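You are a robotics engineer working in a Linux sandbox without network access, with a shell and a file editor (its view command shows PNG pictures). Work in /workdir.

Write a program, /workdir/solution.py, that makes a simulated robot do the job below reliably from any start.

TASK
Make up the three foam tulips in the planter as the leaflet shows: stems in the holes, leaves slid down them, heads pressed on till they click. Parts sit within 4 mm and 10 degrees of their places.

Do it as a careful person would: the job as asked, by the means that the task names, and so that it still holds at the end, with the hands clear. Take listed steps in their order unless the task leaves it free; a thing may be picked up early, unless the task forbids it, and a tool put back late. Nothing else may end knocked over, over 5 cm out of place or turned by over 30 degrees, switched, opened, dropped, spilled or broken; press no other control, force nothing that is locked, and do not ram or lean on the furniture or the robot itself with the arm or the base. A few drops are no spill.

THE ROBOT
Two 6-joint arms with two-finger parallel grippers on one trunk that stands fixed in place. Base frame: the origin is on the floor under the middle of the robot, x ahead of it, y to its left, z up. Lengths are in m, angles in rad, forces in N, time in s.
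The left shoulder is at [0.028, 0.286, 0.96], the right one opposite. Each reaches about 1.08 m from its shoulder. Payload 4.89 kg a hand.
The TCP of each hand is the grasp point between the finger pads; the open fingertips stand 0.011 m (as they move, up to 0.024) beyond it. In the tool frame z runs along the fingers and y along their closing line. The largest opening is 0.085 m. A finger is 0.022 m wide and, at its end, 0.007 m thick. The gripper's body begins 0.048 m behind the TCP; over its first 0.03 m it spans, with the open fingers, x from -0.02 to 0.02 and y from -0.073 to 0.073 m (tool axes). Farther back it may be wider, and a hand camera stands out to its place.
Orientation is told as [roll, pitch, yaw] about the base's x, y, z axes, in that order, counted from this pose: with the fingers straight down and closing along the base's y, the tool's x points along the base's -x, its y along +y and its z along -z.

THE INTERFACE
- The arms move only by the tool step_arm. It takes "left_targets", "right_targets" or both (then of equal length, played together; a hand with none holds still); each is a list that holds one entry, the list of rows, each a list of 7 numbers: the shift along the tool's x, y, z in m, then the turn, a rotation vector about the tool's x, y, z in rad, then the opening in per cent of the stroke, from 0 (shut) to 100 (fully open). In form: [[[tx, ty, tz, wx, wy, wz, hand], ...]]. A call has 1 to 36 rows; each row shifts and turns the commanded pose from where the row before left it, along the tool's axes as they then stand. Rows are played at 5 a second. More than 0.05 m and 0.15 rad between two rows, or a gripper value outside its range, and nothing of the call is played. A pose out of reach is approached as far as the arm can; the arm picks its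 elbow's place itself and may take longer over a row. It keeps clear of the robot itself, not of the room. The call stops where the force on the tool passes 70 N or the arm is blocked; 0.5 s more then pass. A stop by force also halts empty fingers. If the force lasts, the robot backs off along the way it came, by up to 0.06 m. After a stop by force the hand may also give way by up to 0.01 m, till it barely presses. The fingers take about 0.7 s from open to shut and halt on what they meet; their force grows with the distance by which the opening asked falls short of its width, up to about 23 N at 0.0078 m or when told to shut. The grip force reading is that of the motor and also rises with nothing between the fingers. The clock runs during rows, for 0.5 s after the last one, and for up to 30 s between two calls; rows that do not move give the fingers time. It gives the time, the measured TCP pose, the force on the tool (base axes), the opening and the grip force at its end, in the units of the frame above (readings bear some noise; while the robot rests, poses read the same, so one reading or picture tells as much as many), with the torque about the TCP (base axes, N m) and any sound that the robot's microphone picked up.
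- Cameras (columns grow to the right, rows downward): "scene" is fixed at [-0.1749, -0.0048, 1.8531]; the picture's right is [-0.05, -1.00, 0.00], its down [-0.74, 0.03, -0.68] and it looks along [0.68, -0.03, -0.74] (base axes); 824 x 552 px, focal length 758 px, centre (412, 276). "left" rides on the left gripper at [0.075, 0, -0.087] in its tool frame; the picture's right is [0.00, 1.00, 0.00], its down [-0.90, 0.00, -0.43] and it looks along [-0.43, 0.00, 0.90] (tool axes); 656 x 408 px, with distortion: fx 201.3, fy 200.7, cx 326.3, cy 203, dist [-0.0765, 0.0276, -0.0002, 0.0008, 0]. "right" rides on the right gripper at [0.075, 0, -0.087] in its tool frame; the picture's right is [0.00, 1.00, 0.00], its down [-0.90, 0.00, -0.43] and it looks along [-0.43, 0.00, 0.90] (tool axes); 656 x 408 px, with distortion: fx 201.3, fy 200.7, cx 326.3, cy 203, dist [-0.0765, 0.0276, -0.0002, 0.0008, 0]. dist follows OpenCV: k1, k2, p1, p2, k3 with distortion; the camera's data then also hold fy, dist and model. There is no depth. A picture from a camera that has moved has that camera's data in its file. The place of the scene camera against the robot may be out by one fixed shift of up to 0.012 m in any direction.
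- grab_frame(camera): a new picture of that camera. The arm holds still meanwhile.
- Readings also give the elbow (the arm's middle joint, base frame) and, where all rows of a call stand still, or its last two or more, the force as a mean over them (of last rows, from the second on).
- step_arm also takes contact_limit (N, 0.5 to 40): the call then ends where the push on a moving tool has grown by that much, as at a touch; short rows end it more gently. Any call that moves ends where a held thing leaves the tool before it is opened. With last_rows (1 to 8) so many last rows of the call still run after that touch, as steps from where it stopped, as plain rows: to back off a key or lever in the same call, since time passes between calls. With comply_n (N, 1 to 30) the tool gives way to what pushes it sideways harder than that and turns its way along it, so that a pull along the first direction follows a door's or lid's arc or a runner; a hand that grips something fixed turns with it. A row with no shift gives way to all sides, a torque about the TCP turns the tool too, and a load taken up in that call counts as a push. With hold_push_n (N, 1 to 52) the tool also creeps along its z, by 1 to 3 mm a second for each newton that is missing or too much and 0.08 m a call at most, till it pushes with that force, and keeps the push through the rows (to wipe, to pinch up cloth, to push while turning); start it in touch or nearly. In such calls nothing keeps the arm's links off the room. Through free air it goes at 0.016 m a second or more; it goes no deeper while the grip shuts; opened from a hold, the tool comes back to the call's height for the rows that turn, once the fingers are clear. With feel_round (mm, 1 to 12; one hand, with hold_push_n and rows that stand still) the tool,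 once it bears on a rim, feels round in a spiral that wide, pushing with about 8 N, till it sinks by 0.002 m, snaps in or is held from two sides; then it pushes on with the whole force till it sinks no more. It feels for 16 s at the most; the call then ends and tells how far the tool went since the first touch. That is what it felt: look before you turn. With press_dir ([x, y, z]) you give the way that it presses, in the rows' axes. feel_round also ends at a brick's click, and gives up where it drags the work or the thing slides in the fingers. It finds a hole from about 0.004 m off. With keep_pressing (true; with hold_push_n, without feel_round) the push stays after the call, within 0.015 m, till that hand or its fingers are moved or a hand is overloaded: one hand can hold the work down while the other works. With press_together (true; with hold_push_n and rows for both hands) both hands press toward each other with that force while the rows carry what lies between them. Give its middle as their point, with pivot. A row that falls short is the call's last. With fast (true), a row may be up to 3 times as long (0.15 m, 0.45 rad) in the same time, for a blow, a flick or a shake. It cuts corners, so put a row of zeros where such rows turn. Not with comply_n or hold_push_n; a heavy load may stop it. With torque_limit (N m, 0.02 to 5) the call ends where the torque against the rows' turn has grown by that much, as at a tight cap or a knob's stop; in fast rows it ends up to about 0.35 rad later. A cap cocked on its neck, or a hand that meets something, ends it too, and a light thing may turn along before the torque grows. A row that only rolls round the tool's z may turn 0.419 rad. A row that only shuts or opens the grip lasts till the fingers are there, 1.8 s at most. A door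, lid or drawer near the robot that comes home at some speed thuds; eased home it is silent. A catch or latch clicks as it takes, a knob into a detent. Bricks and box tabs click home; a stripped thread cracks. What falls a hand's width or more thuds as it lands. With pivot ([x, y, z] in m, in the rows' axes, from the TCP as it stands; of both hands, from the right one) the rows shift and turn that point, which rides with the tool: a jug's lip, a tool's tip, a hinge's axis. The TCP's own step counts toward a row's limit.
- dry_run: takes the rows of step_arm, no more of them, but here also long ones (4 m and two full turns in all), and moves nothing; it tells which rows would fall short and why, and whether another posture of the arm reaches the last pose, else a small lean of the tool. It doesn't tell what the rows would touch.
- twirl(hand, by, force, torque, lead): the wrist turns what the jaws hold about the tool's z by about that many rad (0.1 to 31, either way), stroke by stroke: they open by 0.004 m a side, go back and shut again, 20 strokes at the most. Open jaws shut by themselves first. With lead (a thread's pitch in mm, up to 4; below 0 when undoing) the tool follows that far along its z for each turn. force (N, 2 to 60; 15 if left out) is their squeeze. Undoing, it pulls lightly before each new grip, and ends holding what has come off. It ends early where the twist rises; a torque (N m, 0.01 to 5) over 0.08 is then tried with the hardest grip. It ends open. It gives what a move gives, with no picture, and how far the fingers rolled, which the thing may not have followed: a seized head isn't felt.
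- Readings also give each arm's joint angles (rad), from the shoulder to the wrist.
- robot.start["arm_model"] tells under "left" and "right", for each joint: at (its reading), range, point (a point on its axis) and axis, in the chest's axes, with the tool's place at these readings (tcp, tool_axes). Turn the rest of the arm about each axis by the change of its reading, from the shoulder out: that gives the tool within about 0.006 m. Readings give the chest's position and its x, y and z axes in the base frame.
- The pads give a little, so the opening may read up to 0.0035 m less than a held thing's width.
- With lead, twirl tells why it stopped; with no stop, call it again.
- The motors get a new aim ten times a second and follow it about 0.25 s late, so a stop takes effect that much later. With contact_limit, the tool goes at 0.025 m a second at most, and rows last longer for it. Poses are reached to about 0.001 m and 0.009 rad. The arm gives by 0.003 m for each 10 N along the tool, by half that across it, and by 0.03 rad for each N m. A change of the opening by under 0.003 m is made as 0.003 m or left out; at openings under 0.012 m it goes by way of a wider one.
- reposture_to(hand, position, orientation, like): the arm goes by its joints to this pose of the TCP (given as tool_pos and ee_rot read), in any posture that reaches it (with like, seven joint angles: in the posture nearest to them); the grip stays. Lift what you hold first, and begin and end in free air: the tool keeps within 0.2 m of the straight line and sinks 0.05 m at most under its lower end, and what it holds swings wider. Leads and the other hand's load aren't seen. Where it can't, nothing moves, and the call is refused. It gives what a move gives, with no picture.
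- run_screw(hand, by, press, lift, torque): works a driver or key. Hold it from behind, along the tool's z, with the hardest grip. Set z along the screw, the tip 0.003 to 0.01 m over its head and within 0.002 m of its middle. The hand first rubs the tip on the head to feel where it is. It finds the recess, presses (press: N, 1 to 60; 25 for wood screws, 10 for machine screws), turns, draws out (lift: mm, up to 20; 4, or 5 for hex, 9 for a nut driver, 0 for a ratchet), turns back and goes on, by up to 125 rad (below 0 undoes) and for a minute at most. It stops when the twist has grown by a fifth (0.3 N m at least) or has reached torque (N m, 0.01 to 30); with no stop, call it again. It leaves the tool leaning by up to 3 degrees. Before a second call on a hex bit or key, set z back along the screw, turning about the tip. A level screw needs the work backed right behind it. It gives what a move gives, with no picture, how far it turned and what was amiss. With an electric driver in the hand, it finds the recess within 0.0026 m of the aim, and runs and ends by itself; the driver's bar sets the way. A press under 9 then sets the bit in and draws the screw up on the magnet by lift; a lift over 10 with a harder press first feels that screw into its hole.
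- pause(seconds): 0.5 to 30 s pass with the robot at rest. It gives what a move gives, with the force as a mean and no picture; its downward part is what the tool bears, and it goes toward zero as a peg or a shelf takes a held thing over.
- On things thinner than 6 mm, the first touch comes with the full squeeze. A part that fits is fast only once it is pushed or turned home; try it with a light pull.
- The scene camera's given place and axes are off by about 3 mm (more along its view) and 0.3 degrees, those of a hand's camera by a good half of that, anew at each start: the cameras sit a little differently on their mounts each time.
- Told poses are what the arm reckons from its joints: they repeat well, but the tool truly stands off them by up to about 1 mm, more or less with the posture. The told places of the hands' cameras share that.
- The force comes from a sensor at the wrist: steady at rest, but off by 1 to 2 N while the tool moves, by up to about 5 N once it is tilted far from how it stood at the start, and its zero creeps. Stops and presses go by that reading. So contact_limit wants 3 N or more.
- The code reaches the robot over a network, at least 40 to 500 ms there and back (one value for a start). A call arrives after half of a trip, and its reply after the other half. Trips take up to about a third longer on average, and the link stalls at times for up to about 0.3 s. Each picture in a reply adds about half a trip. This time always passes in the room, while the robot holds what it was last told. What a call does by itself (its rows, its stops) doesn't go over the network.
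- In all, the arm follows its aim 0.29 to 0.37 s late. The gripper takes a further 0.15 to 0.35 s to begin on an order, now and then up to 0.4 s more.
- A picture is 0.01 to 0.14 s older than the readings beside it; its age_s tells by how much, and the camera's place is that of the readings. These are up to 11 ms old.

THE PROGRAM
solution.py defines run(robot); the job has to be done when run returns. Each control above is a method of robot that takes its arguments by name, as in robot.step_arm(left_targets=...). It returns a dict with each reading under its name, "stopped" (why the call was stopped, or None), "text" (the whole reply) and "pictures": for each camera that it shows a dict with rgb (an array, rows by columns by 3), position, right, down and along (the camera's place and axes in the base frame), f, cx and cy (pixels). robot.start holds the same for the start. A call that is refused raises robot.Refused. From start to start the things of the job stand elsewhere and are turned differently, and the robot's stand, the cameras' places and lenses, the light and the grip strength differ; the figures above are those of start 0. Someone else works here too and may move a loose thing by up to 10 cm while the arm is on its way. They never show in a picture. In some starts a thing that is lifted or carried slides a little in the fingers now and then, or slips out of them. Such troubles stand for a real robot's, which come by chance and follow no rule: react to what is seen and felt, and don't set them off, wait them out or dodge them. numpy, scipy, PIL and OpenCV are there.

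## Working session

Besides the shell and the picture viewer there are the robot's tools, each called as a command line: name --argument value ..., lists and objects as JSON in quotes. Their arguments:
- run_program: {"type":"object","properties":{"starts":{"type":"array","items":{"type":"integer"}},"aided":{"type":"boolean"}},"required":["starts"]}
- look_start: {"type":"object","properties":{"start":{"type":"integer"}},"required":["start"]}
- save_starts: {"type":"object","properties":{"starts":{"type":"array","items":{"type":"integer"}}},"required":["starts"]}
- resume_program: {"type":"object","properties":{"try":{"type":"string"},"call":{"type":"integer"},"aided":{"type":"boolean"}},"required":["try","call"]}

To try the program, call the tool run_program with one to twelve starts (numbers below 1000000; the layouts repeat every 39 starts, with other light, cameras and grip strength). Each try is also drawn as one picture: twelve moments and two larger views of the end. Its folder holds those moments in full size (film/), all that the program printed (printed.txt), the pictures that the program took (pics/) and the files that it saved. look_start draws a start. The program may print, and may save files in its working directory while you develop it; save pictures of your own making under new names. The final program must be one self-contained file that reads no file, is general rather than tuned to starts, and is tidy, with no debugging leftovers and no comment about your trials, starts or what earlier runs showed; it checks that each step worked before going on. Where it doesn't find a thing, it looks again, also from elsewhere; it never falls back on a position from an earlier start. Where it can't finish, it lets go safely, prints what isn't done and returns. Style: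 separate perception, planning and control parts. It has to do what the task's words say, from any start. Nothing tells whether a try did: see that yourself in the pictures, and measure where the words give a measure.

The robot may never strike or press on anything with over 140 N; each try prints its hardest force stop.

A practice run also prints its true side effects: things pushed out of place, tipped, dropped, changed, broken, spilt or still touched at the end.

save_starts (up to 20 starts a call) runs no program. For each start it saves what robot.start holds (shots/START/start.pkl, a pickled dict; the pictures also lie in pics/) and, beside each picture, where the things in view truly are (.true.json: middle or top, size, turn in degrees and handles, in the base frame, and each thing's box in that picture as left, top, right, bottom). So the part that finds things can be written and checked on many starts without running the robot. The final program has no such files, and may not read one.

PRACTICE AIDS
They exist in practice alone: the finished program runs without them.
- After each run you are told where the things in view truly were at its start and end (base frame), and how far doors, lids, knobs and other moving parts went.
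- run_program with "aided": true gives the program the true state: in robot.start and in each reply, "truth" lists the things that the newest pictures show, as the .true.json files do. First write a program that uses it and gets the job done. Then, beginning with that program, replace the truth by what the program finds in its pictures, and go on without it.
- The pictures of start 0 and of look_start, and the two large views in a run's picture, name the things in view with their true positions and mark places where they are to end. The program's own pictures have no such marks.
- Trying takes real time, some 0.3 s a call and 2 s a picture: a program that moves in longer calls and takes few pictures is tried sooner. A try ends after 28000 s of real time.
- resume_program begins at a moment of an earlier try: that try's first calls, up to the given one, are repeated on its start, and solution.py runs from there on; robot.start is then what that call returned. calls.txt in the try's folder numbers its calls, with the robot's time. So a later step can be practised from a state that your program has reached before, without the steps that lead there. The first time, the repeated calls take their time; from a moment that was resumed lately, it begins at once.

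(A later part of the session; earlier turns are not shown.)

```bash
cd /workdir; cat src/3_perception.py
```

```text
# =============================================================================
# Perception
# =============================================================================

def band(value, low, high, soft):
    return ramp(value, low - soft, low) * ramp(value, high + soft, high)


# How well a pixel fits each colour, from 0 to 1. `red` and `blue` are the logarithms of R/G and B/G
# less those of the table top, and `light` is the brightness over that of the table top.
COLOURS = {
    'table': lambda red, blue, light: ramp(red - blue, 0.1, 0.04) * ramp(blue, -0.15, -0.08) * ramp(light, 0.35, 0.5),
    'soil': lambda red, blue, light: band(red, -0.14, 0.04, 0.07) * band(blue, -0.8, -0.48, 0.15),
    'green': lambda red, blue, light: ramp(red, -0.1, -0.2) * ramp(blue, -0.15, -0.35),
    'wood': lambda red, blue, light: band(red, 0.22, 0.55, 0.07) * band(blue, -0.6, -0.22, 0.07),
    'pink': lambda red, blue, light: ramp(red, 0.12, 0.2) * ramp(blue + 0.2 * red, -0.15, -0.08),
    'yellow': lambda red, blue, light: ramp(red, 0.02, 0.15) * ramp(blue, -0.6, -0.9),
    'white': lambda red, blue, light: (band(red, 0.04, 0.15, 0.06) * band(blue, -0.32, -0.1, 0.06)
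                                       * ramp(light, 0.2, 0.35)),
    'pale': lambda red, blue, light: (band(red, -0.07, 0.08, 0.06) * band(blue, -0.4, -0.14, 0.08)
                                      * ramp(light, 0.25, 0.5)),
}
LIGHT_COLOURS = ('table', 'white', 'pale')
CROSS = cv2.getStructuringElement(cv2.MORPH_CROSS, (3, 3))


class Camera:
    """What is learnt of one camera: how it truly sits on its mount, and its colour cast."""

    def __init__(self):
        self.seat = np.eye(4)
        self.cast = np.array([-0.05, 0.05])


class View:
    """One picture, freed of lens distortion. `own` lists what rides with the camera: the hand and its load."""

    def __init__(self, picture, camera, own=()):
        self.camera, self.own = camera, own
        self.told = told_pose(picture)
        self.focal = np.array([picture['f'], picture.get('fy', picture['f'])])
        self.centre = np.array([picture['cx'], picture['cy']])
        self.rgb = np.asarray(picture['rgb'], np.float32)
        self.size = self.rgb.shape[1::-1]
        self.inside = np.ones(self.rgb.shape[:2], np.float32)
        if picture.get('dist') is not None:
            lens = np.array([[self.focal[0], 0, self.centre[0]], [0, self.focal[1], self.centre[1]], [0, 0, 1]])
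            maps = cv2.initUndistortRectifyMap(lens, np.asarray(picture['dist'], float), None, lens, self.size,
                                               cv2.CV_32FC1)
            self.rgb = cv2.remap(self.rgb, *maps, cv2.INTER_CUBIC).clip(0, 255)
            self.inside = cv2.remap(self.inside, *maps, cv2.INTER_NEAREST)
        smooth = cv2.GaussianBlur(self.rgb, (0, 0), 0.6) + 6
        self.chroma = np.log(smooth[..., ::2] / smooth[..., 1:2])
        self.light = smooth.max(-1) / np.percentile(smooth[..., 1], 75)
        self.glare = ramp(smooth[..., 1], 238, 254)
        self.colour_maps = {}

    @property
    def place(self):
        return self.told @ self.camera.seat

    def project(self, points):
        """The pixels of points in the base frame; those behind the camera land far outside."""
        place = self.place
        local = (points - origin(place)) @ place[:3, :3]
        return local[..., :2] / np.maximum(local[..., 2:], 3 * MM) * self.focal + self.centre

    def rays(self, pixels):
        flat = (pixels - self.centre) / self.focal
        return np.concatenate([flat, np.ones_like(flat[..., :1])], -1) @ self.place[:3, :3].T

    def colour(self, name):
        key = (name, *self.camera.cast)
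        if key not in self.colour_maps:
            red, blue = np.moveaxis(self.chroma - self.camera.cast.astype(np.float32), -1, 0)
            fits = COLOURS[name](red, blue, self.light)
            if name in LIGHT_COLOURS:
                fits += (0.5 - fits) * self.glare
            self.colour_maps[key] = fits * self.inside
        return self.colour_maps[key]

    def cover(self, things):
        """1 where these things show in the picture, with a small margin."""
        mask = np.zeros(self.size[::-1], np.uint8)
        for thing in things:
            for corners in thing.shape.corners:
                points = apply(thing.place, corners)
                if ((points - origin(self.place)) @ axis(self.place)).max() > 25 * MM:
                    pixels = self.project(points).clip(-2e4, 2e4).round().astype(np.int32)
                    cv2.fillConvexPoly(mask, cv2.convexHull(pixels), 1)
        return cv2.dilate(mask, np.ones((3, 3))).astype(np.float32)

    def clear(self):
        """1 where the picture shows the room and not the own hand."""
        return self.inside * (1 - self.cover(self.own))

    def hides(self, points, things):
        """Which of the points lie behind the own hand or one of the things."""
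        eye = origin(self.place)
        rays = points - eye
        hidden = np.zeros(len(points), bool)
        for thing in [*things, *self.own]:
            nearest = np.clip(rays @ (thing.middle - eye) / (rays * rays).sum(1), 0, 1)[:, None] * rays + eye
            if len(points) and norm(nearest - thing.middle).min() < thing.shape.radius:
                local = inv(thing.place)
                hits = thing.shape.hits(apply(local, eye[None])[0], rays @ local[:3, :3].T)
                hidden |= ((hits > 0) & (hits < 0.995)).any(1)
        return hidden


def told_pose(picture):
    place = pose(picture['position'])
    place[:3, :3] = np.column_stack([picture['right'], picture['down'], picture['along']])
    return place


def sample(image, pixels):
    """The image's values at a 2-D array of pixels; 0 outside."""
    return cv2.remap(image, pixels.clip(-1e4, 1e4).astype(np.float32), None, cv2.INTER_LINEAR)


# --- Large things, found on maps of a level plane ------------------------------------------------

class Grid:
    """A level grid of points about a pose, onto which pictures are laid."""

    def __init__(self, place, reach, cell):
        self.place, self.cell = place, cell
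        self.half = round(reach / cell)
        steps = np.arange(-self.half, self.half + 1) * cell
        self.points = apply(place, np.stack([*np.meshgrid(steps, steps), np.zeros((len(steps),) * 2)], -1))

    def votes(self, views, colour, ignore=()):
        """For each view and cell: 1 if it has the colour, -1 if not, 0 if it is not seen."""
        votes = []
        for view in views:
            seen = view.clear * (1 - view.cover(ignore))
            votes.append(sample((2 * view.colour(colour) - 1) * seen, view.project(self.points)))
        return np.array(votes)

    def best_rectangle(self, evidence, size, border, turns):
        """The pose of the rectangle with most evidence in it and least around it, and its score."""
        inner, outer = [tuple(2 * round((side / 2 + more) / self.cell) + 1 for side in size) for more in (0, border)]
        best = (-np.inf, None)
        for turn in turns:
            matrix = cv2.getRotationMatrix2D((self.half, self.half), turn / DEG, 1)
            turned = cv2.warpAffine(evidence, matrix, evidence.shape)
            within, total = [cv2.boxFilter(turned, -1, k, normalize=False, borderType=cv2.BORDER_CONSTANT)
                             for k in (inner, outer)]
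            _, score, _, cell = cv2.minMaxLoc((2 * within - total) / np.prod(outer))
            if score > best[0]:
                best = (score, self.place @ spin(turn) @ pose([*(np.array(cell) - self.half) * self.cell, 0]))
        return best[1], best[0]


def find_planter(views, near, reach, ignore=()):
    """The planter's pose but for a half turn, from its soil, or None."""
    grid = Grid(pose([*near[:2], TABLE_TOP + SOIL_HEIGHT]), reach, 3 * MM)
    votes = grid.votes(views, 'soil', ignore)
    evidence = (votes.sum(0) / np.maximum(np.abs(votes).sum(0), min(len(views), 2)) + 0.6).astype(np.float32)
    place, score = grid.best_rectangle(evidence, (0.155, 0.065), 12 * MM, np.arange(0, 180, 3) * DEG)
    return (rise(-SOIL_HEIGHT) @ place, score)


def learn_cast(views, middle, reach):
    """Takes each camera's colour cast from the table top, the bluest wide surface about `middle`."""
    grid = Grid(pose([*middle[:2], TABLE_TOP]), reach, 4 * MM)
    for camera in {view.camera for view in views}:
        found = []
        for view in (view for view in views if view.camera is camera):
            pixels = view.project(grid.points)
            usable = sample(view.clear * band(view.light, 0.6, 3, 0.01) * (1 - view.glare), pixels) > 0.99
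            found.append(sample(cv2.blur(view.chroma, (3, 3)), pixels)[usable])
        found = np.vstack(found)
        if len(found) > 1500:
            blueness = found[:, 1] - found[:, 0]
            camera.cast = np.median(found[(blueness > np.percentile(blueness, 65)) & (found[:, 1] > -0.1)], axis=0)


def find_table(views, planter):
    """The pose of the table top, with y toward the wall behind it."""
    grid = Grid(pose([*origin(planter)[:2], TABLE_TOP]), 0.9, 6 * MM)
    votes = grid.votes(views, 'table')
    evidence = np.where(votes > 0, votes, 0.4 * votes).sum(0).clip(-0.5, 1)
    place, score = grid.best_rectangle(evidence, TABLE_SIZE, 50 * MM, np.arange(0, 180, 1) * DEG)
    return (place if place[:3, 1] @ origin(place) > 0 else place @ spin(np.pi)), score


def find_leaflet(views, table):
    """The leaflet's pose: it stands along the wall, where its panel best covers the table."""
    across, up = np.meshgrid(np.arange(-0.24, 0.241, 0.008), np.arange(-0.024, 0.12, 0.008))
    panel = (np.abs(across) < 0.21) & (up > 0)
    probes = np.stack([across, np.where(up > 0, up / 2, up), np.maximum(up, 0) * 0.866], -1).reshape(-1, 3)
    shifts = np.array([(x, y, 0) for x in np.arange(-0.26, 0.26, 0.005) for y in np.arange(-0.06, 0.07, 0.005)])
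    score = 0
    for view in views:
        seen = sample((view.colour('table') - 0.5) * view.clear, view.project(apply(table @ pose(shifts), probes)))
        score = score + seen @ np.where(panel.ravel(), -1, 1)
    return table @ pose(shifts[np.argmax(score)])


def find_holders(views, table, ignore):
    """The stem rack and the boards."""
    holders = []
    rack, board = ('rack', RACK, (0.168, 0.056), RACK_HEIGHT), ('board', BOARD, (0.168, 0.07), 10 * MM)
    for name, shape, size, height in (rack, board, board):
        grid = Grid(table @ rise(height), 0.52, 3 * MM)
        votes = grid.votes(views, 'wood', [*ignore, *holders])
        evidence = (votes.sum(0) / np.maximum(np.abs(votes).sum(0), 1) + 0.3).astype(np.float32)
        place, score = grid.best_rectangle(evidence, size, 6 * MM, np.arange(0, 180, 2) * DEG)
        holders.append(Thing(name, shape, rise(-height) @ place))
    return holders


# --- Exact poses, from outlines ------------------------------------------------------------------

def outline(view, shape, place, others):
    """Points on the shape's visible colour borders, their outward normals in the picture and their colours."""
    points, normals, pieces = [], [], []
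    for piece, corners in enumerate(shape.corners):
        corners = apply(place, corners)
        pixels = view.project(corners).clip(-2e3, 2e3)
        ring = cv2.convexHull(pixels.astype(np.float32), returnPoints=False).ravel()
        ring = np.append(ring, ring[0])
        sides = np.diff(pixels[ring], axis=0)
        lengths = np.append(0, np.cumsum(norm(sides)))
        marks = np.arange(0.7, lengths[-1], 1.5 + lengths[-1] / 150)
        side = sides[np.searchsorted(lengths, marks) - 1]
        points.append(np.column_stack([np.interp(marks, lengths, corners[ring, k]) for k in range(3)]))
        normals.append(side[:, ::-1] * (1, -1) / norm(side)[:, None])
        pieces.append(np.full(len(marks), piece))
    points, normals, pieces = map(np.concatenate, (points, normals, pieces))
    pixels, local, colours = view.project(points), inv(place), shape.colours[pieces]
    eye = apply(local, origin(view.place)[None])[0]
    keep = ((pixels > 4) & (pixels < np.subtract(view.size, 5))).all(1)
    for offset in (-0.3, 0.8):
        hits = shape.hits(eye, view.rays(pixels + offset * normals) @ local[:3, :3].T)
        same = np.isfinite(hits.min(1)) & (shape.colours[hits.argmin(1)] == colours)
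        keep &= same if offset < 0 else ~same
    keep[keep] = ~view.hides(points[keep], others)
    return points[keep], normals[keep], colours[keep]


def find_edges(view, pixels, normals, colours, reach):
    """For each outline point, how far along its normal the picture's edge lies, and how sure that is."""
    steps = np.arange(-2 * reach - 6, 2 * reach + 7) / 2
    lines = pixels[:, None] + steps[:, None] * normals[:, None]
    rgb = sample(view.rgb, lines)
    own = np.zeros(lines.shape[:2], np.float32)
    for colour in set(colours):
        own[colours == colour] = sample(view.colour(colour), lines[colours == colour])

    def shifted(values, by):
        return values[:, 6 + by:values.shape[1] - 6 + by]

    before, slope, after = [norm(shifted(rgb, k + 1) - shifted(rgb, k - 1)) for k in (-1, 0, 1)]
    within = np.maximum(shifted(own, -2), np.maximum(shifted(own, -3), shifted(own, -4)))
    beyond = (shifted(own, 3) + shifted(own, 5)) / 2
    contrast = slope / (shifted(rgb, 0).mean(-1) + 30)
    sure = contrast / (contrast + 0.06) * (0.15 + 0.85 * within) * (1 - 0.75 * beyond)
    sure *= (slope >= before) & (slope > after)
    best = np.arange(len(pixels)), np.argmax(sure / (1 + (steps[6:-6] / reach) ** 2), axis=1)
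    bend = np.maximum(2 * slope - before - after, 1e-6)[best]
    return steps[6:-6][best[1]] + np.clip((after - before)[best] / (4 * bend), -0.3, 0.3), sure[best]


def fit(shape, place, views, freedom, frame=None, others=(), reach=6):
    """Moves a pose till the shape's outline lies on the pictures' edges.

    `freedom` holds how far it may plausibly shift along and turn about the axes of `frame`, and `reach`
    how many pixels it may be out. Returns the pose and the share of its outline that was found.
    """
    frame = pose(origin(place)) if frame is None else frame
    freedom, change = np.asarray(freedom, float), np.zeros(6)
    for slack in (reach, reach * 0.7, max(reach / 3, 3), 3, 2, 2):
        now = frame @ pose(change[:3], change[3:]) @ inv(frame) @ place
        matrix, vector = np.eye(6), -change / freedom
        found, total = 0, 0
        for view in views:
            points, normals, colours = outline(view, shape, now, others)
            if len(points) < 6:
                continue
            pixels = view.project(points)
            miss, sure = find_edges(view, pixels, normals, colours, int(np.ceil(slack)))
            moves = [np.broadcast_to(a, points.shape) for a in frame[:3, :3].T]
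            moves += [np.cross(a, points - origin(frame)) for a in frame[:3, :3].T]
            slopes = np.column_stack([((view.project(points + 1e-5 * move) - pixels) * normals).sum(1) * 1e5
< truncated lines 289-305 >
...to 2."""
    return planter @ pose([(hole - 1) * HOLE_SPACING, 0, SOIL_HEIGHT])


def find_hole(view, mouth, others):
    """The middle of the dark spot of an empty hole near the pose `mouth`, or None."""
    grid = Grid(mouth @ rise(-2 * MM), 12 * MM, 0.3 * MM)
    pixels = view.project(grid.points)
    if sample(view.clear, pixels).min() < 0.5 or view.hides(origin(mouth @ rise(4 * MM))[None], others)[0]:
        return None
    green = sample(view.rgb[..., 1], pixels)
    dark = 1 - green / max(np.median(green), 1)
    smooth = cv2.GaussianBlur(dark, (0, 0), 5)
    _, depth, _, cell = cv2.minMaxLoc(smooth)
    spot = grid.points[cell[::-1]]
    for _ in range(3):
        weight = ramp(dark, 0.4 * depth, 0.8 * depth) * (norm(grid.points - spot) < 5.5 * MM)
        spot = np.tensordot(weight, grid.points, 2) / weight.sum() if weight.any() else spot
    radius = np.sqrt(weight.sum() / np.pi) * grid.cell
    return spot if depth > 0.3 and 2 * MM < radius < 5 * MM and norm(spot - origin(mouth)) < 9 * MM else None


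def fit_planter(views, planter, others):
    return fit(SOIL, planter, views, [8 * MM, 8 * MM, 1e-5, 1e-5, 1e-5, 0.1], others=others)


def calibrate(views, planter, marks):
    """Finds how a hand's camera sits from marks on the planter, and returns the planter's pose.

    `marks` holds (view, point in the planter's frame, pixel where it shows).
    """
    camera = views[0].camera
    spread = np.array([2 * MM] * 3 + [0.2 * DEG] * 3 + [20 * MM, 20 * MM, 0.5 * MM, 0.1])

    def unpack(values):
        values = values * spread
        camera.seat = pose(values[:3], values[3:6])
        return planter @ pose(values[6:9], values[9] * Z)

    def misfit(values):
        place = unpack(values)
        return np.concatenate([(view.project(apply(place, point[None])[0]) - pixel) / 0.3
                               for view, point, pixel in marks] + [values])

    return unpack(least_squares(misfit, np.zeros(10), loss='soft_l1').x)


def hole_marks(views, planter, others):
    """Where each hole shows: by its dark spot, or by the soil's outline once a stem stands in the planter."""
    marks = []
    for view in views:
        here, quality = fit_planter([view], planter, others)
        for hole in range(3):
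            if any(other.name == 'stem' for other in others):
                spot = origin(hole_pose(here @ rise(-2 * MM), hole)) if quality > 0.6 else None
            else:
                spot = find_hole(view, hole_pose(here, hole), others)
            if spot is not None:
                marks.append((view, origin(hole_pose(rise(-2 * MM), hole)), view.project(spot)))
    return marks


def print_on_side(views, planter, others):
    """How much red print shows on the planter's front side, or None if no view shows that side well."""
    along, up = np.meshgrid(np.arange(-0.065, 0.065, 0.001), np.arange(0.012, 0.048, 0.001))
    side = apply(planter, np.stack([along, np.full_like(along, -0.0375), up], -1))
    best, amount = 500, None
    for view in views:
        pixels = view.project(side)
        seen = sample(view.clear * (1 - view.cover(others)), pixels) > 0.99
        corners = pixels[[0, 0, -1, -1], [0, -1, -1, 0]].astype(np.float32)
        area = cv2.contourArea(corners) * seen.mean()
        if (origin(view.place) - side[0, 0]) @ planter[:3, 1] < 0 and seen.mean() > 0.4 and area > best:
            red = sample(view.chroma[..., 0], pixels)
            best, amount = area, np.percentile((red - cv2.blur(red, (21, 1)))[seen], 92)
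    return amount


# --- Loose parts ---------------------------------------------------------------------------------

@functools.cache
def probes(shape):
    """Points spread through a part's body, by colour."""
    rng = np.random.default_rng(0)
    found = {}
    for colour in dict.fromkeys(shape.colours):
        hulls = [hull for hull, own in zip(shape.hulls, shape.colours) if own == colour]
        areas = np.array([hull.area for hull in hulls])
        points = []
        for hull in rng.choice(hulls, 400, p=areas / areas.sum()):
            corners = hull.points[rng.choice(len(hull.points), 3, replace=False)]
            points.append(0.85 * rng.dirichlet([0.5] * 3) @ corners + 0.15 * hull.points.mean(0))
        points, chosen = np.array(points), [0]
        while len(chosen) < 6 + 30 * areas.sum() / sum(hull.area for hull in shape.hulls):
            chosen.append(np.argmax(norm(points[:, None] - points[chosen]).min(1)))
        found[colour] = points[chosen]
    return found


class Search:
    """Looks for one kind of part in a set of views, leaving aside what the `known` things explain."""

    def __init__(self, shape, views, known, table):
        self.shape, self.views, self.table = shape, views, table
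        self.rng = np.random.default_rng(0)
        self.probes = probes(shape)
        self.main = max(self.probes, key=lambda colour: len(self.probes[colour]))
        self.leave_aside(known)

    def leave_aside(self, known):
        self.maps = [self._evidence(view, known) for view in self.views]

    def _evidence(self, view, known):
        """For each colour a map: above 0 where the part may show, below 0 where it cannot, else 0."""
        alike = [thing for thing in known if {'cream', self.main} & set(thing.shape.colours)]
        telling = view.clear * (1 - view.cover(alike))
        if self.main != 'green':
            telling *= cv2.erode(view.cover([self.table]), np.ones((7, 7)))
        bare = 1 - view.cover(known)
        maps = {}
        for colour in self.probes:
            # A small piece may be hidden by the main one, whose colour is thus no evidence against it.
            fits = 2 * np.maximum(cv2.dilate(view.colour(colour), CROSS), 0.5 * view.colour(self.main)) - 1
            maps[colour] = fits * telling * np.where(fits > 0, 1, bare)
        return maps

    def votes(self, places):
        """The evidence at each probe in each view, as an array of poses by views by probes."""
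        return np.concatenate([np.stack([sample(maps[colour], view.project(apply(places, points)))
                                         for view, maps in zip(self.views, self.maps)], 1)
                               for colour, points in self.probes.items()], 2)

    def score(self, places):
        return self.votes(places).mean(2).sum(1)

    def support(self, place):
        """The share of the evidence that speaks for a pose."""
        votes = self.votes(place[None])
        return votes.clip(0).sum() / (np.abs(votes).sum() + 5)

    def guesses(self, turns, heights):
        """Poses with these turns and heights of the lowest point, each put under a pixel of the part's colour."""
        points = self.probes[self.main]
        seeds = [(origin(view.place), view.rays(np.argwhere(maps[self.main] > 0.4)[:, ::-1]))
                 for view, maps in zip(self.views, self.maps)]
        eyes = np.concatenate([np.tile(eye, (len(rays), 1)) for eye, rays in seeds])
        rays = np.concatenate([rays for _, rays in seeds])
        eyes, rays = eyes[rays[:, 2] < -0.2], rays[rays[:, 2] < -0.2]
        if not len(rays):
            return turns[:0]
        pick = self.rng.choice(len(rays), len(turns))
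        probe = np.einsum('nij,nj->ni', turns[:, :3, :3], self.rng.choice(points, len(turns)))
        foot = heights - (turns[:, 2, :3] @ np.vstack(self.shape.corners).T).min(1)
        hit = eyes[pick] + rays[pick] * ((foot + probe[:, 2] - eyes[pick, 2]) / rays[pick, 2])[:, None]
        return pose(hit - probe) @ turns

    def improve(self, places, freedom):
        """Shakes each pose about its middle, ever more gently, keeping what scores better."""
        middle = pose(self.shape.middle)
        for scale in (1, 1, 0.7, 0.5, 0.35, 0.25):
            change = self.rng.normal(size=(len(places), 40, 6)) * freedom * scale
            change[:, 0] = 0
            centres = pose(origin(places @ middle))[:, None]
            tries = centres @ pose(change[..., :3], change[..., 3:]) @ inv(centres) @ places[:, None]
            scores = self.score(tries.reshape(-1, 4, 4)).reshape(len(places), -1)
            places = tries[np.arange(len(places)), scores.argmax(1)]
        return places, scores.max(1)

    def candidates(self, allowed):
        """The best poses, standing or lying, whose middles pass the test `allowed`."""
        count, rng, found = 12000, self.rng, []
        yaws, rolls = spin(rng.uniform(0, 2 * np.pi, count)), spin(rng.normal(90, 35, count) * DEG)
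        leans = lean(rng.normal(88, rng.choice([12, 12, 25], count)) * DEG)
        perches = rng.exponential(8 * MM, count) + rng.choice([0, 0, 0, 0, RACK_HEIGHT - 4 * MM], count)
        for turns, heights, freedom in ((yaws, rng.uniform(0, 12 * MM, count), [3 * MM] * 3 + [0, 0, 0.3]),
                                        (yaws @ leans @ rolls, perches, [3 * MM] * 3 + [0.15] * 3)):
            places = self.guesses(turns, TABLE_TOP + heights)
            places = places[allowed(origin(places @ pose(self.shape.middle)))]
            if len(places):
                places = places[np.argsort(-self.score(places))]
                places, scores = self.improve(self._spread(places[:600], 12 * MM, 30), np.array(freedom))
                found += list(self._spread(places[np.argsort(-scores)], 25 * MM, 4))
        return found

    def _spread(self, places, apart, most):
        feet, kept = origin(places), []
        for i, foot in enumerate(feet):
            if len(kept) < most and all(norm(foot - feet[k]) > apart for k in kept):
                kept.append(i)
        return places[kept]


def settle(shape, place, views, others):
    """The exact pose of a loose part that is near `place`, and the share of its outline found."""
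    if tilt(place) > 12 * DEG:
        frame = pose(origin(place @ pose(shape.middle)))
        place, quality = fit(shape, place, views, [8 * MM, 8 * MM, 4 * MM, 0.2, 0.2, 0.3], frame, others)
        if tilt(place) > 20 * DEG:
            return place, quality
    upright = at(origin(place), spin(heading(place)))
    return fit(shape, upright, views, [8 * MM, 8 * MM, 4 * MM, 1 * DEG, 1 * DEG, 0.3], others=others)


def fit_loose(view, part, others):
    """The pose of a loose part from a close view of where it was, and the share of its outline found."""
    turn = 8 * DEG if part.name == 'leaf' or tilt(part.place) > 25 * DEG else 1e-5
    freedom = [4 * MM, 4 * MM, 0.5 * MM, 1 * DEG, 1 * DEG, turn]
    return fit(part.shape, part.place, [view], freedom, pose(part.middle), others, reach=8)


def is_possible(part, others):
    """Whether a part rests on something and lies within nothing."""
    cloud = part.cloud
    gaps = {other: other.shape.distance(apply(inv(other.place), cloud)) for other in others}
    borne = any(gap.min() < 4 * MM for other, gap in gaps.items() if other.name not in PARTS)
    within = any((gap < (2 if other.name in PARTS else -1) * MM).mean() > 0.3 for other, gap in gaps.items())
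    lowest = cloud[:, 2].min() - TABLE_TOP
    return lowest > -5 * MM and (lowest < 5 * MM or borne) and not within


def find_parts(name, views, known, table, allowed, most):
    """Up to `most` parts of one kind on the table, leaving aside the `known` things. Doubtful ones come last."""
    shape, found, fits = PARTS[name], [], []
    search = Search(shape, views, known, table)
    for least in (0.6, 0.6, 0.6, 0.5, 0.38):
        if len(found) < most:
            fits += [settle(shape, place, views, known + found)
                     for place in search.candidates(allowed) if search.support(place) > 0.5]
        while len(found) < most:
            fits = [entry for entry in fits if is_possible(Thing(name, shape, entry[0]), known + found)]
            ratings = [quality * search.support(place) for place, quality in fits]
            if max(ratings, default=0) < least:
                break
            found.append(Thing(name, shape, fits[np.argmax(ratings)][0]))
            log('  cand', name, least, max(ratings), found[-1]) #DEBUG
            search.leave_aside(known + found)
    return found


def presence(view, thing, others):
    """The share of a thing that shows in its own colours where it is believed to be; None if it is hardly in view."""
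    colours, points = list(probes(thing.shape)), max(probes(thing.shape).values(), key=len)
    if thing.shape is PLANTER:
        colours, points = ['soil'], SOIL.cloud[::12] * (0.9, 0.8, 1)
    points = apply(thing.place, points)
    pixels = view.project(points)[None]
    seen = (sample(view.clear, pixels)[0] > 0.99) & (norm(points - origin(view.place)) < 0.45)
    seen[seen] = ~view.hides(points[seen], others)
    if seen.mean() < 0.3:
        return None
    fits = cv2.dilate(np.max([view.colour(colour) for colour in colours], axis=0), np.ones((5, 5)))
    return (sample(fits, pixels)[0][seen] > 0.5).mean()


# --- Parts in the hand and in the planter --------------------------------------------------------

def fit_held(view, part, gap, downs):
    """The pose of a part in the fingers, and the share of its outline found.

    One picture says little of how far away the part is, so that is kept unless it fits better
    slid along one of the directions `downs`.
    """
    shape, tool = part.shape, view.own[0].place
    if part.name == 'stem':
        pivot = part.place @ rise(apply(inv(part.place), origin(tool)[None])[0, 2])
        freedom = [0.4 * MM, 0.4 * MM, 0.1 * MM, 1.5 * DEG, 1.5 * DEG, 1e-5]
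        return fit(shape, part.place, [view], freedom, pivot, reach=8)
    if part.name in HEADS:
        shape = squashed(shape, tool[:3, 1] @ part.place[:3, :3], gap + 0.5 * MM)
    freedom, fits = [2 * MM, 2 * MM, 0.1 * MM] + [4 * DEG if part.name == 'leaf' else 1 * DEG] * 3, []
    for slide in [0 * Z] + [length * MM * down for down in downs for length in range(3, 25, 3)]:
        start = pose(slide) @ part.place
        sight = Rotation.align_vectors([origin(start) - origin(view.place)], [Z])[0].as_rotvec()
        place, quality = fit(shape, start, [view], freedom, pose(origin(start), sight), reach=8)
        fits.append((quality - norm(origin(place) - origin(start)) / (18 * MM) - 0.055 * slide.any(), place, quality))
    return max(fits, key=first)[1:]


def fit_planted(views, part, mouth, others):
    """The pose of a part in the planter: a stem leans a little in its hole, and a leaf turns and slides on it."""
    if part.name != 'leaf':
        freedom = [0.5 * MM, 0.5 * MM, 0.4 * MM, 2 * DEG, 2 * DEG, 1e-5]
        return fit(part.shape, part.place, views, freedom, mouth @ rise(-18 * MM), others, reach=8)
    freedom, best = [0.7 * MM, 0.7 * MM, 2 * MM, 1 * DEG, 1 * DEG, 10 * DEG], (None, -1)
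    for turn in np.array([0, -12, 12, -25, 25, -40, 40, -55, 55, -72, 72, 90]) * DEG:
        if best[1] < 0.78:
            best = max(best, fit(part.shape, part.place @ spin(turn), views, freedom, mouth, others, reach=8),
                       key=lambda entry: entry[1])
    return best
```

```bash
cd /workdir; sed -n 286,308p src/3_perception.py; cat src/4_planning.py
```

```text
            moves = [np.broadcast_to(a, points.shape) for a in frame[:3, :3].T]
            moves += [np.cross(a, points - origin(frame)) for a in frame[:3, :3].T]
            slopes = np.column_stack([((view.project(points + 1e-5 * move) - pixels) * normals).sum(1) * 1e5
                                      for move in moves]) * freedom
            blur = np.hypot(0.5, 0.4 * MM * view.focal[0] / norm(points - origin(view.place)))
            weight = sure ** 2 / (1 + (miss / (blur * slack / 2)) ** 2) / blur ** 2 * min(0.6, 40 / len(points))
            # An outline that is too wide or too narrow all round says nothing of the pose.
            evenly = weight / (weight.sum() + 4)
            matrix += (slopes.T * weight) @ (slopes - evenly @ slopes)
            vector += (slopes.T * weight) @ (miss - evenly @ miss)
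            found += (ramp(sure, 0.1, 0.35) * ramp(np.abs(miss) / blur, 2.5, 1.5)).sum()
            total += len(points)
        change += np.linalg.solve(matrix, vector) * freedom
    return frame @ pose(change[:3], change[3:]) @ inv(frame) @ place, found / (total + 8)


# --- The planter ---------------------------------------------------------------------------------

def hole_pose(planter, hole):
    """The mouth of a hole, counted from 0 to 2."""
    return planter @ pose([(hole - 1) * HOLE_SPACING, 0, SOIL_HEIGHT])


# =============================================================================
# Planning
# =============================================================================

ROOMY = 20 * MM          # clearances are not measured beyond this
STANDOFF = 70 * MM       # how far before a grasp the hand stops for a last look
HOVER = 25 * MM          # how far over its socket a part is lined up
SLIP = 20 * MM           # how far a load may have slid down unnoticed
EYE = np.array([75, 0, -87]) * MM
PINCH_POINT = np.array([25, 0, 67]) * MM    # where a blade is pinched to turn a leaf
PINCH_GAP, PINCH_OPENING = 15 * MM, 36 * MM
TRUNK = Shape([('robot', box((-170, 180), (-560, 560), (0, 810))), ('robot', box((-140, -40), (-40, 40), (0, 1900)))])


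# For each kind of part: the heights over its foot at which it may be held for fitting, and its width there.
GRIPS = {'stem': ((116 * MM, 100 * MM), 6 * MM), 'leaf': ((25 * MM, 31 * MM, 14 * MM), 19 * MM),
         **dict.fromkeys(HEADS, ((35 * MM,), 34.5 * MM))}


def is_lying(place):
    return tilt(place) > 25 * DEG


def opening_for(width):
    """The opening with which the fingers come to a thing of this width and leave it."""
    return np.clip(width + 12 * MM, 24 * MM, STROKE)


def squeeze_for(name, width):
    """The opening to ask for so as to hold a part firmly. The heads are soft and give a good deal."""
    squeeze = width - (13 * MM if name in HEADS else 6.5 * MM)
    return squeeze * (squeeze > 5 * MM)


@dataclass
class Grasp:
    cost: float
    part: Thing
    tool: np.ndarray
    width: float

    @property
    def standoff(self):
        return self.tool @ rise(-STANDOFF)

    @property
    def load(self):
        return Load(self.part.name, self.part.shape, inv(self.tool) @ self.part.place, self.width, -self.tool[2, :3])


@dataclass(eq=False)
class Load(Thing):
    """A part in the fingers. Its place, and where down was at the last look, are counted in the tool frame."""
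    width: float
    down: np.ndarray
    sure: bool = True

    @property
    def release(self):
        """The opening that lets it go: a leaf held across its blades has to fall through between the fingers."""
        return 70 * MM if self.name == 'leaf' and abs(self.place[1, 0]) > 0.5 else opening_for(self.width)


class Bench:
    """Where everything is believed to be."""

    def __init__(self, table, leaflet, planter):
        self.table = Thing('table', TABLE, table)
        self.leaflet = Thing('leaflet', LEAFLET, leaflet)
        self.planter = Thing('planter', PLANTER, planter)
        self.holders, self.loose = [], []
        self.fitted = {}
        self.surveyed = self.planter_lost = False

    def things(self, but=()):
        every = [self.leaflet, self.planter, *self.holders, *self.loose, *self.fitted.values()]
        return [thing for thing in every if thing not in but]

    def move_planter(self, place):
        for part in self.fitted.values():
            part.place = place @ inv(self.planter.place) @ part.place
        self.planter.place = place

    def on_table(self, points):
        return (np.abs(apply(inv(self.table.place), points)[:, :2]) < np.array(TABLE_SIZE) / 2).all(1)

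    def wanted(self, name):
        """The holes that still lack a part of this kind."""
        return [hole for kind, hole in STEPS if kind == name and (name, hole) not in self.fitted]

    def open_holes(self, name):
        return [hole for hole in self.wanted(name) if name == 'stem' or ('stem', hole) in self.fitted]

    def seat(self, name, hole):
        """Where a part belongs."""
        mouth = hole_pose(self.planter.place, hole)
        if name == 'leaf':
            return mouth @ spin(LEAF_TURN)
        return mouth @ rise(-HOLE_DEPTHS[hole] + (0 if name == 'stem' else STEM_LENGTH - HEAD_SOCKET))

    def error(self, part, hole):
        """How far the middle of a fitted part is from where it belongs, and by how much it is turned."""
        seat = Thing(part.name, part.shape, self.seat(part.name, hole))
        return norm(part.middle - seat.middle), wrap(heading(part.place) - heading(seat.place), np.pi)

    def socket(self, name, hole):
        """The pose at which a part's foot enters, and how far in it is to be brought."""
        if name == 'stem':
            return hole_pose(self.planter.place, hole), HOLE_DEPTHS[hole]
        tip = origin(self.fitted['stem', hole].place @ rise(STEM_LENGTH))
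        return at(tip, self.seat(name, hole)), 28 * MM if name == 'leaf' else HEAD_SOCKET


class ArmModel:
    """One arm's joints and links."""

    def __init__(self, start, side):
        model = start['arm_model'][side]
        chest, tool = pose(start['chest position']), pose(model['tcp'])
        chest[:3, :3], tool[:3, :3] = np.transpose(start['chest axes']), np.transpose(model['tool_axes'])
        self.used = norm(model['axis']) > 0.5
        self.rest, self.limits = np.array(model['at'])[self.used], np.array(model['range'])[self.used]
        self.points = apply(chest, np.array(model['point'])[self.used])
        self.axes = (np.array(model['axis']) @ chest[:3, :3].T)[self.used]
        self.axes /= norm(self.axes)[:, None]
        self.tool = chest @ tool
        base, shoulder, elbow, wrist, knuckle, flange = self.points
        centre = flange + self.axes[5] * ((knuckle - flange) @ self.axes[5])
        links = [(0, base - 0.12 * Z, base, 2, 0.08), (1, shoulder, elbow + shoulder - base, 6, 0.075),
                 (2, elbow, wrist, 6, 0.062), (3, wrist, knuckle, 3, 0.062), (4, knuckle, centre, 2, 0.066)]
        self.ball_links = np.concatenate([[link] * count for link, _, _, count, _ in links])
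        self.ball_points = np.concatenate([np.linspace(a, b, count) for _, a, b, count, _ in links])
        self.ball_radii = np.concatenate([[radius] * count for _, _, _, count, radius in links])
        self.parked = np.array([-np.sign(base[1]) * 100 * DEG, -0.25, 0.9, 0.65, np.pi / 2, 0])

    def motions(self, joints):
        moves = pose(self.points, self.axes * (joints - self.rest)[..., None]) @ pose(-self.points)
        for j in range(1, 6):
            moves[:, j] = moves[:, j - 1] @ moves[:, j]
        return moves

    def tools(self, joints):
        return self.motions(joints)[:, 5] @ self.tool

    def balls(self, joints):
        """The middles of the balls that stand for the links."""
        moves = self.motions(joints)[:, self.ball_links]
        return np.einsum('nbij,bj->nbi', moves[..., :3, :3], self.ball_points) + origin(moves)

    def solve(self, tools, joints=None):
        """Joint angles for tool poses, elbow up, and the strain of each posture (inf if out of reach)."""
        fresh = joints is None
        if fresh:
            out = origin(tools) - 0.24 * axis(tools) - self.points[0]
            joints = np.tile([0, 0.3, 1.5, 1.8, np.pi / 2, 0], (len(tools), 1))
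            joints[:, 0] = np.arctan2(out[:, 1], out[:, 0])
            twist = inv(self.tools(joints)) @ tools
            joints[:, 5] = np.arctan2(twist[:, 1, 0] - twist[:, 0, 1], twist[:, 0, 0] + twist[:, 1, 1])
        for _ in range(18 if fresh else 10):
            moves = self.motions(joints)
            now = moves[:, 5] @ self.tool
            axes = np.einsum('njab,jb->nja', moves[..., :3, :3], self.axes)
            points = np.einsum('njab,jb->nja', moves[..., :3, :3], self.points) + origin(moves)
            error = np.hstack([origin(tools) - origin(now), 0.3 * turn_of(tools @ inv(now))])
            slopes = np.concatenate([np.cross(axes, origin(now)[:, None] - points), 0.3 * axes], 2)
            step = np.linalg.solve(slopes @ slopes.transpose(0, 2, 1) + 3e-4 * np.eye(6), slopes @ error[..., None])[..., 0]
            joints = joints + step / np.maximum(1, 2 * np.abs(step).max(1, keepdims=True))
            joints[:, 2] = joints[:, 2].clip(0.2)
        if fresh:
            joints[:, 5] = wrap(joints[:, 5])
        slack = np.minimum(joints - self.limits[:, 0], self.limits[:, 1] - joints).min(1)
        strain = 3 * (ramp(joints[:, 2], 0.8, 0.25) + ramp(np.sin(joints[:, 4]), 0.6, 0.25) + ramp(slack, 0.35, 0.05))
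        reached = (norm(error) < 1 * MM) & (slack > 0.04) & (np.sin(joints[:, 4]) > 0.2)
        return joints, np.where(reached, strain, np.inf)


class Planner:
    """Finds poses and routes for one arm that keep clear of the bench, the wall and the rest of the robot."""

    def __init__(self, arm, other, bench):
        self.arm, self.other, self.bench, self.model = arm, other, bench, arm.model

    def clearance(self, tools, joints, gap, close=(), gone=(), load=None):
        """The room that is left about the hand, the arm and the load at each pose.

        The hand is meant to come near to the things in `close`, and those in `gone` will not be there.
        """
        bench, hand, radii = self.bench, gripper(gap), self.model.ball_radii
        corners, balls = apply(tools, np.vstack(hand.corners)), self.model.balls(joints)
        floor = TABLE_TOP - 8 * MM if bench.surveyed else TABLE_TOP + 0.16
        room = [corners[..., 2].min(1) - floor, (balls[:, 8:, 2] - radii[8:]).min(1) - TABLE_TOP - 20 * MM]
        for direction, bound in ((1, TABLE_SIZE[1] / 2 - 35 * MM), (0, TABLE_SIZE[0] / 2 + 0.1)):
            along = inv(bench.table.place)[direction]
            room += [bound - along[3] - (corners @ along[:3]).max(1), bound - along[3] - (balls @ along[:3] + radii).max(1)]
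        room.append(TRUNK.distance(corners.reshape(-1, 3)).reshape(len(tools), -1).min(1) - 10 * MM)
        room.append((TRUNK.distance(balls[:, 8:].reshape(-1, 3)).reshape(len(tools), -1) - radii[8:]).min(1))

        others = np.vstack([self.other.model.balls(self.other.joints[None])[0], apply(self.other.tool, np.outer([-0.03, -0.12], Z))])
        other_radii = np.append(radii, [0.085, 0.105]) + 20 * MM
        room.append((norm(balls[:, :, None] - others) - radii[:, None] - other_radii).min((1, 2)))

        things = [*bench.things([*close, *gone]), *close]
        clouds = [thing.cloud for thing in things]
        points, counts = np.vstack(clouds), [len(cloud) for cloud in clouds]
        margins = np.repeat([8 * MM * (thing is bench.leaflet) for thing in things], counts)
        scales = np.concatenate([np.repeat([4 if thing in close else 1 for thing in things], counts), np.ones(len(others) + 12)])
        tree = cKDTree(points)
        room.append((tree.query(balls, distance_upper_bound=0.15)[0] - radii).min(1) - 10 * MM)
        if load is not None:
            carried = apply(tools @ load.place, load.shape.cloud[::3])
            carried = np.hstack([carried, carried - SLIP * Z])
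            room += [tree.query(carried, distance_upper_bound=ROOMY)[0].min(1), carried[..., 2].min(1) - floor]
        room = np.minimum(np.min(room, axis=0), ROOMY)

        bounds = np.vstack(hand.corners)
        low, high = bounds.min(0) - ROOMY, bounds.max(0) + ROOMY
        for i in np.flatnonzero(room > 0):
            local = apply(inv(tools[i]), np.vstack([points, others, balls[i, :12]]))
            size = np.concatenate([margins, other_radii, radii[:12]])
            near = ((local > low - size[:, None]) & (local < high + size[:, None])).all(1)
            if near.any():
                room[i] = min(room[i], ((hand.distance(local[near]) - size[near]) * scales[near]).min())
        return room

    def rate(self, tools, stages, close=(), gone=()):
        """The cost of working at each tool pose. A stage is (shift in the base frame, way back along the tool, gap)."""
        joints, cost = self.model.solve(tools)
        cost += 0.15 * np.abs(joints - self.arm.joints)[:, 5]
        room = np.full(len(tools), ROOMY)
        for shift, back, gap in stages:
            live = np.flatnonzero(np.isfinite(cost) & (room > 0))
            if len(live):
                moved = pose(shift) @ tools[live] @ rise(-back)
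                there, strain = self.model.solve(moved, joints[live])
                cost[live] += np.where(np.isfinite(strain), 0, np.inf)
                room[live] = np.minimum(room[live], self.clearance(moved, there, gap, close, gone))
        return np.where(room > 0, cost + 12 * ramp(room, 11 * MM, 0) ** 2, np.inf)

    def rate_grasps(self, part, tools, width):
        """The cost of coming to a part at each tool pose, and of lifting it."""
        opening = opening_for(width)
        stages = [(0 * Z, back * MM, opening) for back in (0, 15, 35, 70)] + [(up * MM * Z, 0, opening) for up in (25, 60)]
        return self.rate(tools, stages, [part])

    def grasps(self, part):
        """The grasps in which a part can go on to be fitted, grouped by how it then sits in the hand."""
        (heights, width), lying = GRIPS[part.name], is_lying(part.place)
        frame = part.place
        if part.name == 'leaf':
            turns = np.array([0, 180, 90, 270, 75, 105, 255, 285][:8 if lying else 2]) * DEG
        else:
            turns = np.arange(0, 360, 15) * DEG
            frame = frame @ spin(np.arctan2(-frame[2, 1], -frame[2, 0]) if lying else 0)
        slants = np.array([40, 50, 60, 70, 80] if lying else [0, 15, 30, 45, 55]) * DEG
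        turn, slant, height = np.array(list(itertools.product(turns, slants, heights))).T
        inset = np.where(slant > 35 * DEG, 9 * MM, 17 * MM)
        tips = off_table(frame @ rise(height) @ spin(turn) @ lean(-slant) @ DOWN @ rise(inset), opening_for(width))

        spine = apply(inv(tips) @ frame @ rise(height), np.outer(np.arange(-20, 20) * MM, Z))
        bite = on_pads(spine).sum(1) * MM
        keep = (bite > 7 * MM) & (tilt(tips @ DOWN) < 58 * DEG) & (np.abs(tips[:, 2, 1]) < 0.35)
        if part.name == 'leaf':
            keep &= (height < 20 * MM) == (slant > 35 * DEG)
        tools, groups = tips @ rise(-fingertip(squeeze_for(part.name, width))), {}
        cost = (slant / (20 * DEG) + 2 * ramp(bite, 16 * MM, 6 * MM) + 5 * np.abs(tools[:, 2, 1])
                + 0.3 * (height != heights[0]) + np.where(keep, 0, np.inf))
        if keep.any():
            cost[keep] += self.rate_grasps(part, tools[keep], width)
        for i in np.argsort(cost)[:np.isfinite(cost).sum()]:
            groups.setdefault((slant[i], height[i], round(turn[i] / DEG) % 180 * (part.name == 'leaf')),
                              Grasp(cost[i], part, tools[i], width))
        return list(groups.values())

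    def holds(self, part):
        """Grasps at any spot and any way round, which do for carrying a part to another place."""
        cloud = part.cloud
        spots = np.vstack([part.middle, apply(part.place, max(probes(part.shape).values(), key=len)[:10])])
        turn, slant, spot = np.array(list(itertools.product(range(0, 360, 15), (0, 20, 40), range(len(spots))))).T
        tips = pose(spots[spot]) @ spin(heading(part.place) + turn * DEG) @ lean(-slant * DEG) @ DOWN @ rise(12 * MM)
        tips, widths, cost = off_table(tips, 0), np.zeros(len(tips)), np.full(len(tips), np.inf)
        for i, local in enumerate(apply(inv(tips), cloud)):
            held, wider = local[on_pads(local, -2 * MM)], local[on_pads(local, 2 * MM)]
            if len(held) > 10:
                low, high = held[:, 1].min(), held[:, 1].max()
                near, far = held[held[:, 1] < low + 1.2 * MM, ::2], held[held[:, 1] > high - 1.2 * MM, ::2]
                skew = norm(near[:, None] - far).min() / (high - low + 1 * MM)
                if skew < 0.3 and np.ptp(wider[:, 1]) < min(high - low + 2 * MM, STROKE - 10 * MM):
                    tips[i], widths[i] = tips[i] @ pose((low + high) / 2 * Y), high - low
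                    lever = norm((origin(tips[i] @ rise(-12 * MM)) - part.middle)[:2])
                    cost[i] = 3 + 5 * skew + slant[i] / 20 + lever / (8 * MM)
        tools, classes = tips @ rise(-fingertip(squeeze_for(part.name, widths))), np.ceil(widths / (4 * MM)) * 4 * MM
        for width in np.unique(classes[np.isfinite(cost)]):
            chosen = np.isfinite(cost) & (classes == width)
            cost[chosen] += self.rate_grasps(part, tools[chosen], width)
        return [Grasp(cost[i], part, tools[i], widths[i]) for i in np.flatnonzero(np.isfinite(cost))]

    def placing(self, load, gone=()):
        """The best hole for a load and the best turn about it, as (cost, hole, turn)."""
        best = (np.inf, None, None)
        turns = np.arange(0, 360, 180 if load.name == 'leaf' else 15) * DEG
        for hole in self.bench.open_holes(load.name):
            socket, depth = self.bench.socket(load.name, hole)
            stages = ([(0 * Z, back * MM, load.release) for back in (0, 20, 50)]
                      + [(up * Z, 0, load.width) for up in (depth, depth + HOVER)])
            close = [self.bench.fitted['stem', hole]] if load.name != 'stem' else []
            cost = self.rate(socket @ rise(-depth) @ spin(turns) @ inv(load.place), stages, close, gone)
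            if cost.min() < best[0] - 0.5:
                best = (cost.min(), hole, turns[cost.argmin()])
        return best

    def plan(self, part):
        """The best grasp for bringing a part to its place, as (cost, grasp); the cost is inf if there is none."""
        best = (np.inf, None)
        for grasp in self.grasps(part):
            if grasp.cost < best[0] - 0.5:
                cost = grasp.cost + self.placing(grasp.load, [part])[0]
                if cost < best[0] and self.can_come_to(grasp):
                    best = (cost, grasp)
        return best

    def can_come_to(self, grasp):
        return self.route(grasp.standoff, gap=opening_for(grasp.width)) is not None

    def resting_places(self, load):
        """Poses of the load on free parts of the table, best first: standing if it can be, else as it hangs."""
        bench, hanging = self.bench, self.arm.tool @ load.place
        spots = box(np.arange(-0.4, 0.41, 0.02), np.arange(-0.15, 0.14, 0.02), [0])
        spots, edge = apply(bench.table.place, spots), (np.array(TABLE_SIZE) / 2 - np.abs(spots[:, :2])).min(1)
        room = cKDTree(np.vstack([thing.cloud for thing in bench.things()])[:, :2]).query(spots[:, :2])[0]
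        cost = 8 * ramp(room, 0.11, 0.03) + 3 * ramp(edge, 0.15, 0.06) + 4 * norm(spots - origin(bench.planter.place))
        chosen = []
        for i in np.argsort(cost):
            if len(chosen) < 10 and room[i] > 0.04 and all(norm(spots[i] - spots[k]) > 0.05 for k in chosen):
                chosen.append(i)
        attitudes = [np.eye(4)] + [hanging] * bool(is_lying(hanging))
        stages = [(0 * Z, back * MM, opening_for(load.width)) for back in (0, 30, 70)] + [(60 * MM * Z, 0, load.width)]
        found = []
        for attitude, i in itertools.product(attitudes, chosen):
            places = spin(np.arange(0, 360, 20) * DEG) @ at(-apply(at(0 * Z, attitude), load.shape.middle[None])[0], attitude)
            places = pose(spots[i]) @ rise(-apply(places[0], load.shape.cloud)[:, 2].min()) @ places
            tools = places @ inv(load.place)
            costs = cost[i] + self.rate(tools, stages) + 8 * ramp(tilt(tools @ DOWN), 45 * DEG, 80 * DEG)
            found.append((costs.min() + 3 * ((attitude is hanging) != (load.name == 'stem')), places[costs.argmin()]))
        return [place for total, place in sorted(found, key=first) if np.isfinite(total)]

    def pinch(self, leaf, turn):
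        """A tool pose whose fingers, as they close round a blade of a fitted leaf, turn the leaf by `turn`."""
        side, slant, flip = np.array(list(itertools.product((0, 180), (0, 15, 30, 45), (0, 180)))).T * DEG
        tools = (leaf.place @ spin(turn + side) @ pose(PINCH_POINT) @ lean(slant) @ spin(flip) @ DOWN
                 @ rise(3 * MM - fingertip(PINCH_GAP)))
        stages = [(0 * Z, back * MM, gap) for back in (0, 20, 50) for gap in (PINCH_GAP, PINCH_OPENING)]
        cost = self.rate(tools, stages, gone=[leaf]) + slant / (30 * DEG)
        return tools[cost.argmin()] if np.isfinite(cost.min()) else None

    def thumb(self, head):
        """A tool pose whose shut fingertips stand on a fitted head."""
        tools = pose(origin(head.place @ rise(HEAD_HEIGHT))) @ spin(np.arange(0, 360, 15) * DEG) @ DOWN @ rise(-fingertip(0))
        cost = self.rate(tools, [(up * MM * Z, 0, 0) for up in (-4, 50)], gone=[head])
        return tools[cost.argmin()] if np.isfinite(cost.min()) else None

    def viewpoints(self, target, distance, toward, facing=None):
        """Tool poses whose camera looks at `target` about in the direction `toward`, best first."""
        turn, slant, far = np.array(list(itertools.product(np.arange(0, 360, 15) * DEG, np.arange(-15, 50, 10) * DEG,
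                                                           (1, 1.25)))).T
        sight = np.array([-0.25, 0, 0.968])
        tools = pose(target) @ spin(turn) @ lean(-slant) @ DOWN @ pose(-EYE - np.outer(distance * far, sight))
        cost = np.arccos((tools[:, :3, :3] @ sight @ toward / norm(toward)).clip(-1, 1)) / (8 * DEG) + 6 * (far - 1)
        if facing is not None:
            cost += np.abs(wrap(turn - facing)) / (25 * DEG)
        cost += self.rate(tools, [(0 * Z, 0, self.arm.gap), (0 * Z, -20 * MM, self.arm.gap)])
        return [tools[i] for i in np.argsort(cost)[:5] if np.isfinite(cost[i])]

    def route(self, goal, joints=None, gap=None):
        """Legs of tool poses that lead to `goal`: up, across and down. None if there is no way."""
        start, now, load, gap = self.arm.tool, self.arm.joints, self.arm.load, gap or self.arm.gap
        last = self.model.solve(goal[None])[0][0] if joints is None else joints
        ends = np.array([start, goal])
        need = min(12 * MM, self.clearance(ends, np.array([now, last]), gap, load=load).min() - 2 * MM)
        levels = TABLE_TOP + np.array([0, 15, 19, 23, 27, 31, 35, 40, 48]) / 100
        inward = (self.model.points[0] - origin(ends)) * (1, 1, 0)
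        for wide, level, straight in itertools.product(dict.fromkeys([12 * MM, need]), levels, (True, False)):
            lifts = (level - ends[:, 2, 3]).clip(0)
            raised = rise(lifts) @ ends
            too_far = ~np.isfinite(self.model.solve(raised, np.array([now, last]))[1])
            raised = pose(0.6 * inward * (lifts * too_far)[:, None]) @ raised
            (begin, end), strain = self.model.solve(raised, np.array([now, last]))
            if not np.isfinite(strain[lifts > 0]).all():
                continue
            count = int(max(norm(origin(raised[1]) - origin(raised[0])) / 0.02, np.abs(end - begin).max() / 0.07)) + 2
            seeds = np.linspace(begin, end, count)
            across = self.model.tools(seeds)
            if straight:
                across = at(np.linspace(*origin(raised), count), across)
            across[[0, -1]] = raised
            up, down = between(start, raised[0], 8), between(raised[1], goal, 8)
            path = np.concatenate([up, across, down])
            seeds = np.concatenate([np.linspace(now, begin, 8), seeds, np.linspace(end, last, 8)])
            found, strain = self.model.solve(path, seeds)
            if np.isfinite(strain[9:-9]).all() and np.abs(np.diff(found, axis=0)).max() < 0.3:
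                room = self.clearance(path, found, gap, load=load)
                if room.min() > need and room[8:-8].min() > wide:
                    return [up, across, down]
        return None


def on_pads(points, margin=0):
    """Which points, counted from the middle of the fingertips, lie between the pads."""
    return (np.abs(points[..., 0]) < 11 * MM + margin) & (np.abs(points[..., 2] + PAD_LENGTH / 2) < PAD_LENGTH / 2 + margin)


def off_table(tips, opening):
    """Raises poses of the middle of the fingertips till the fingers are clear of the table."""
    corners = box((-11 * MM, 11 * MM), np.array([-1, 1]) * (opening / 2 + 7 * MM), [0])
    return rise((TABLE_TOP + 1 * MM - apply(tips, corners)[..., 2].min(1)).clip(0)) @ tips
```

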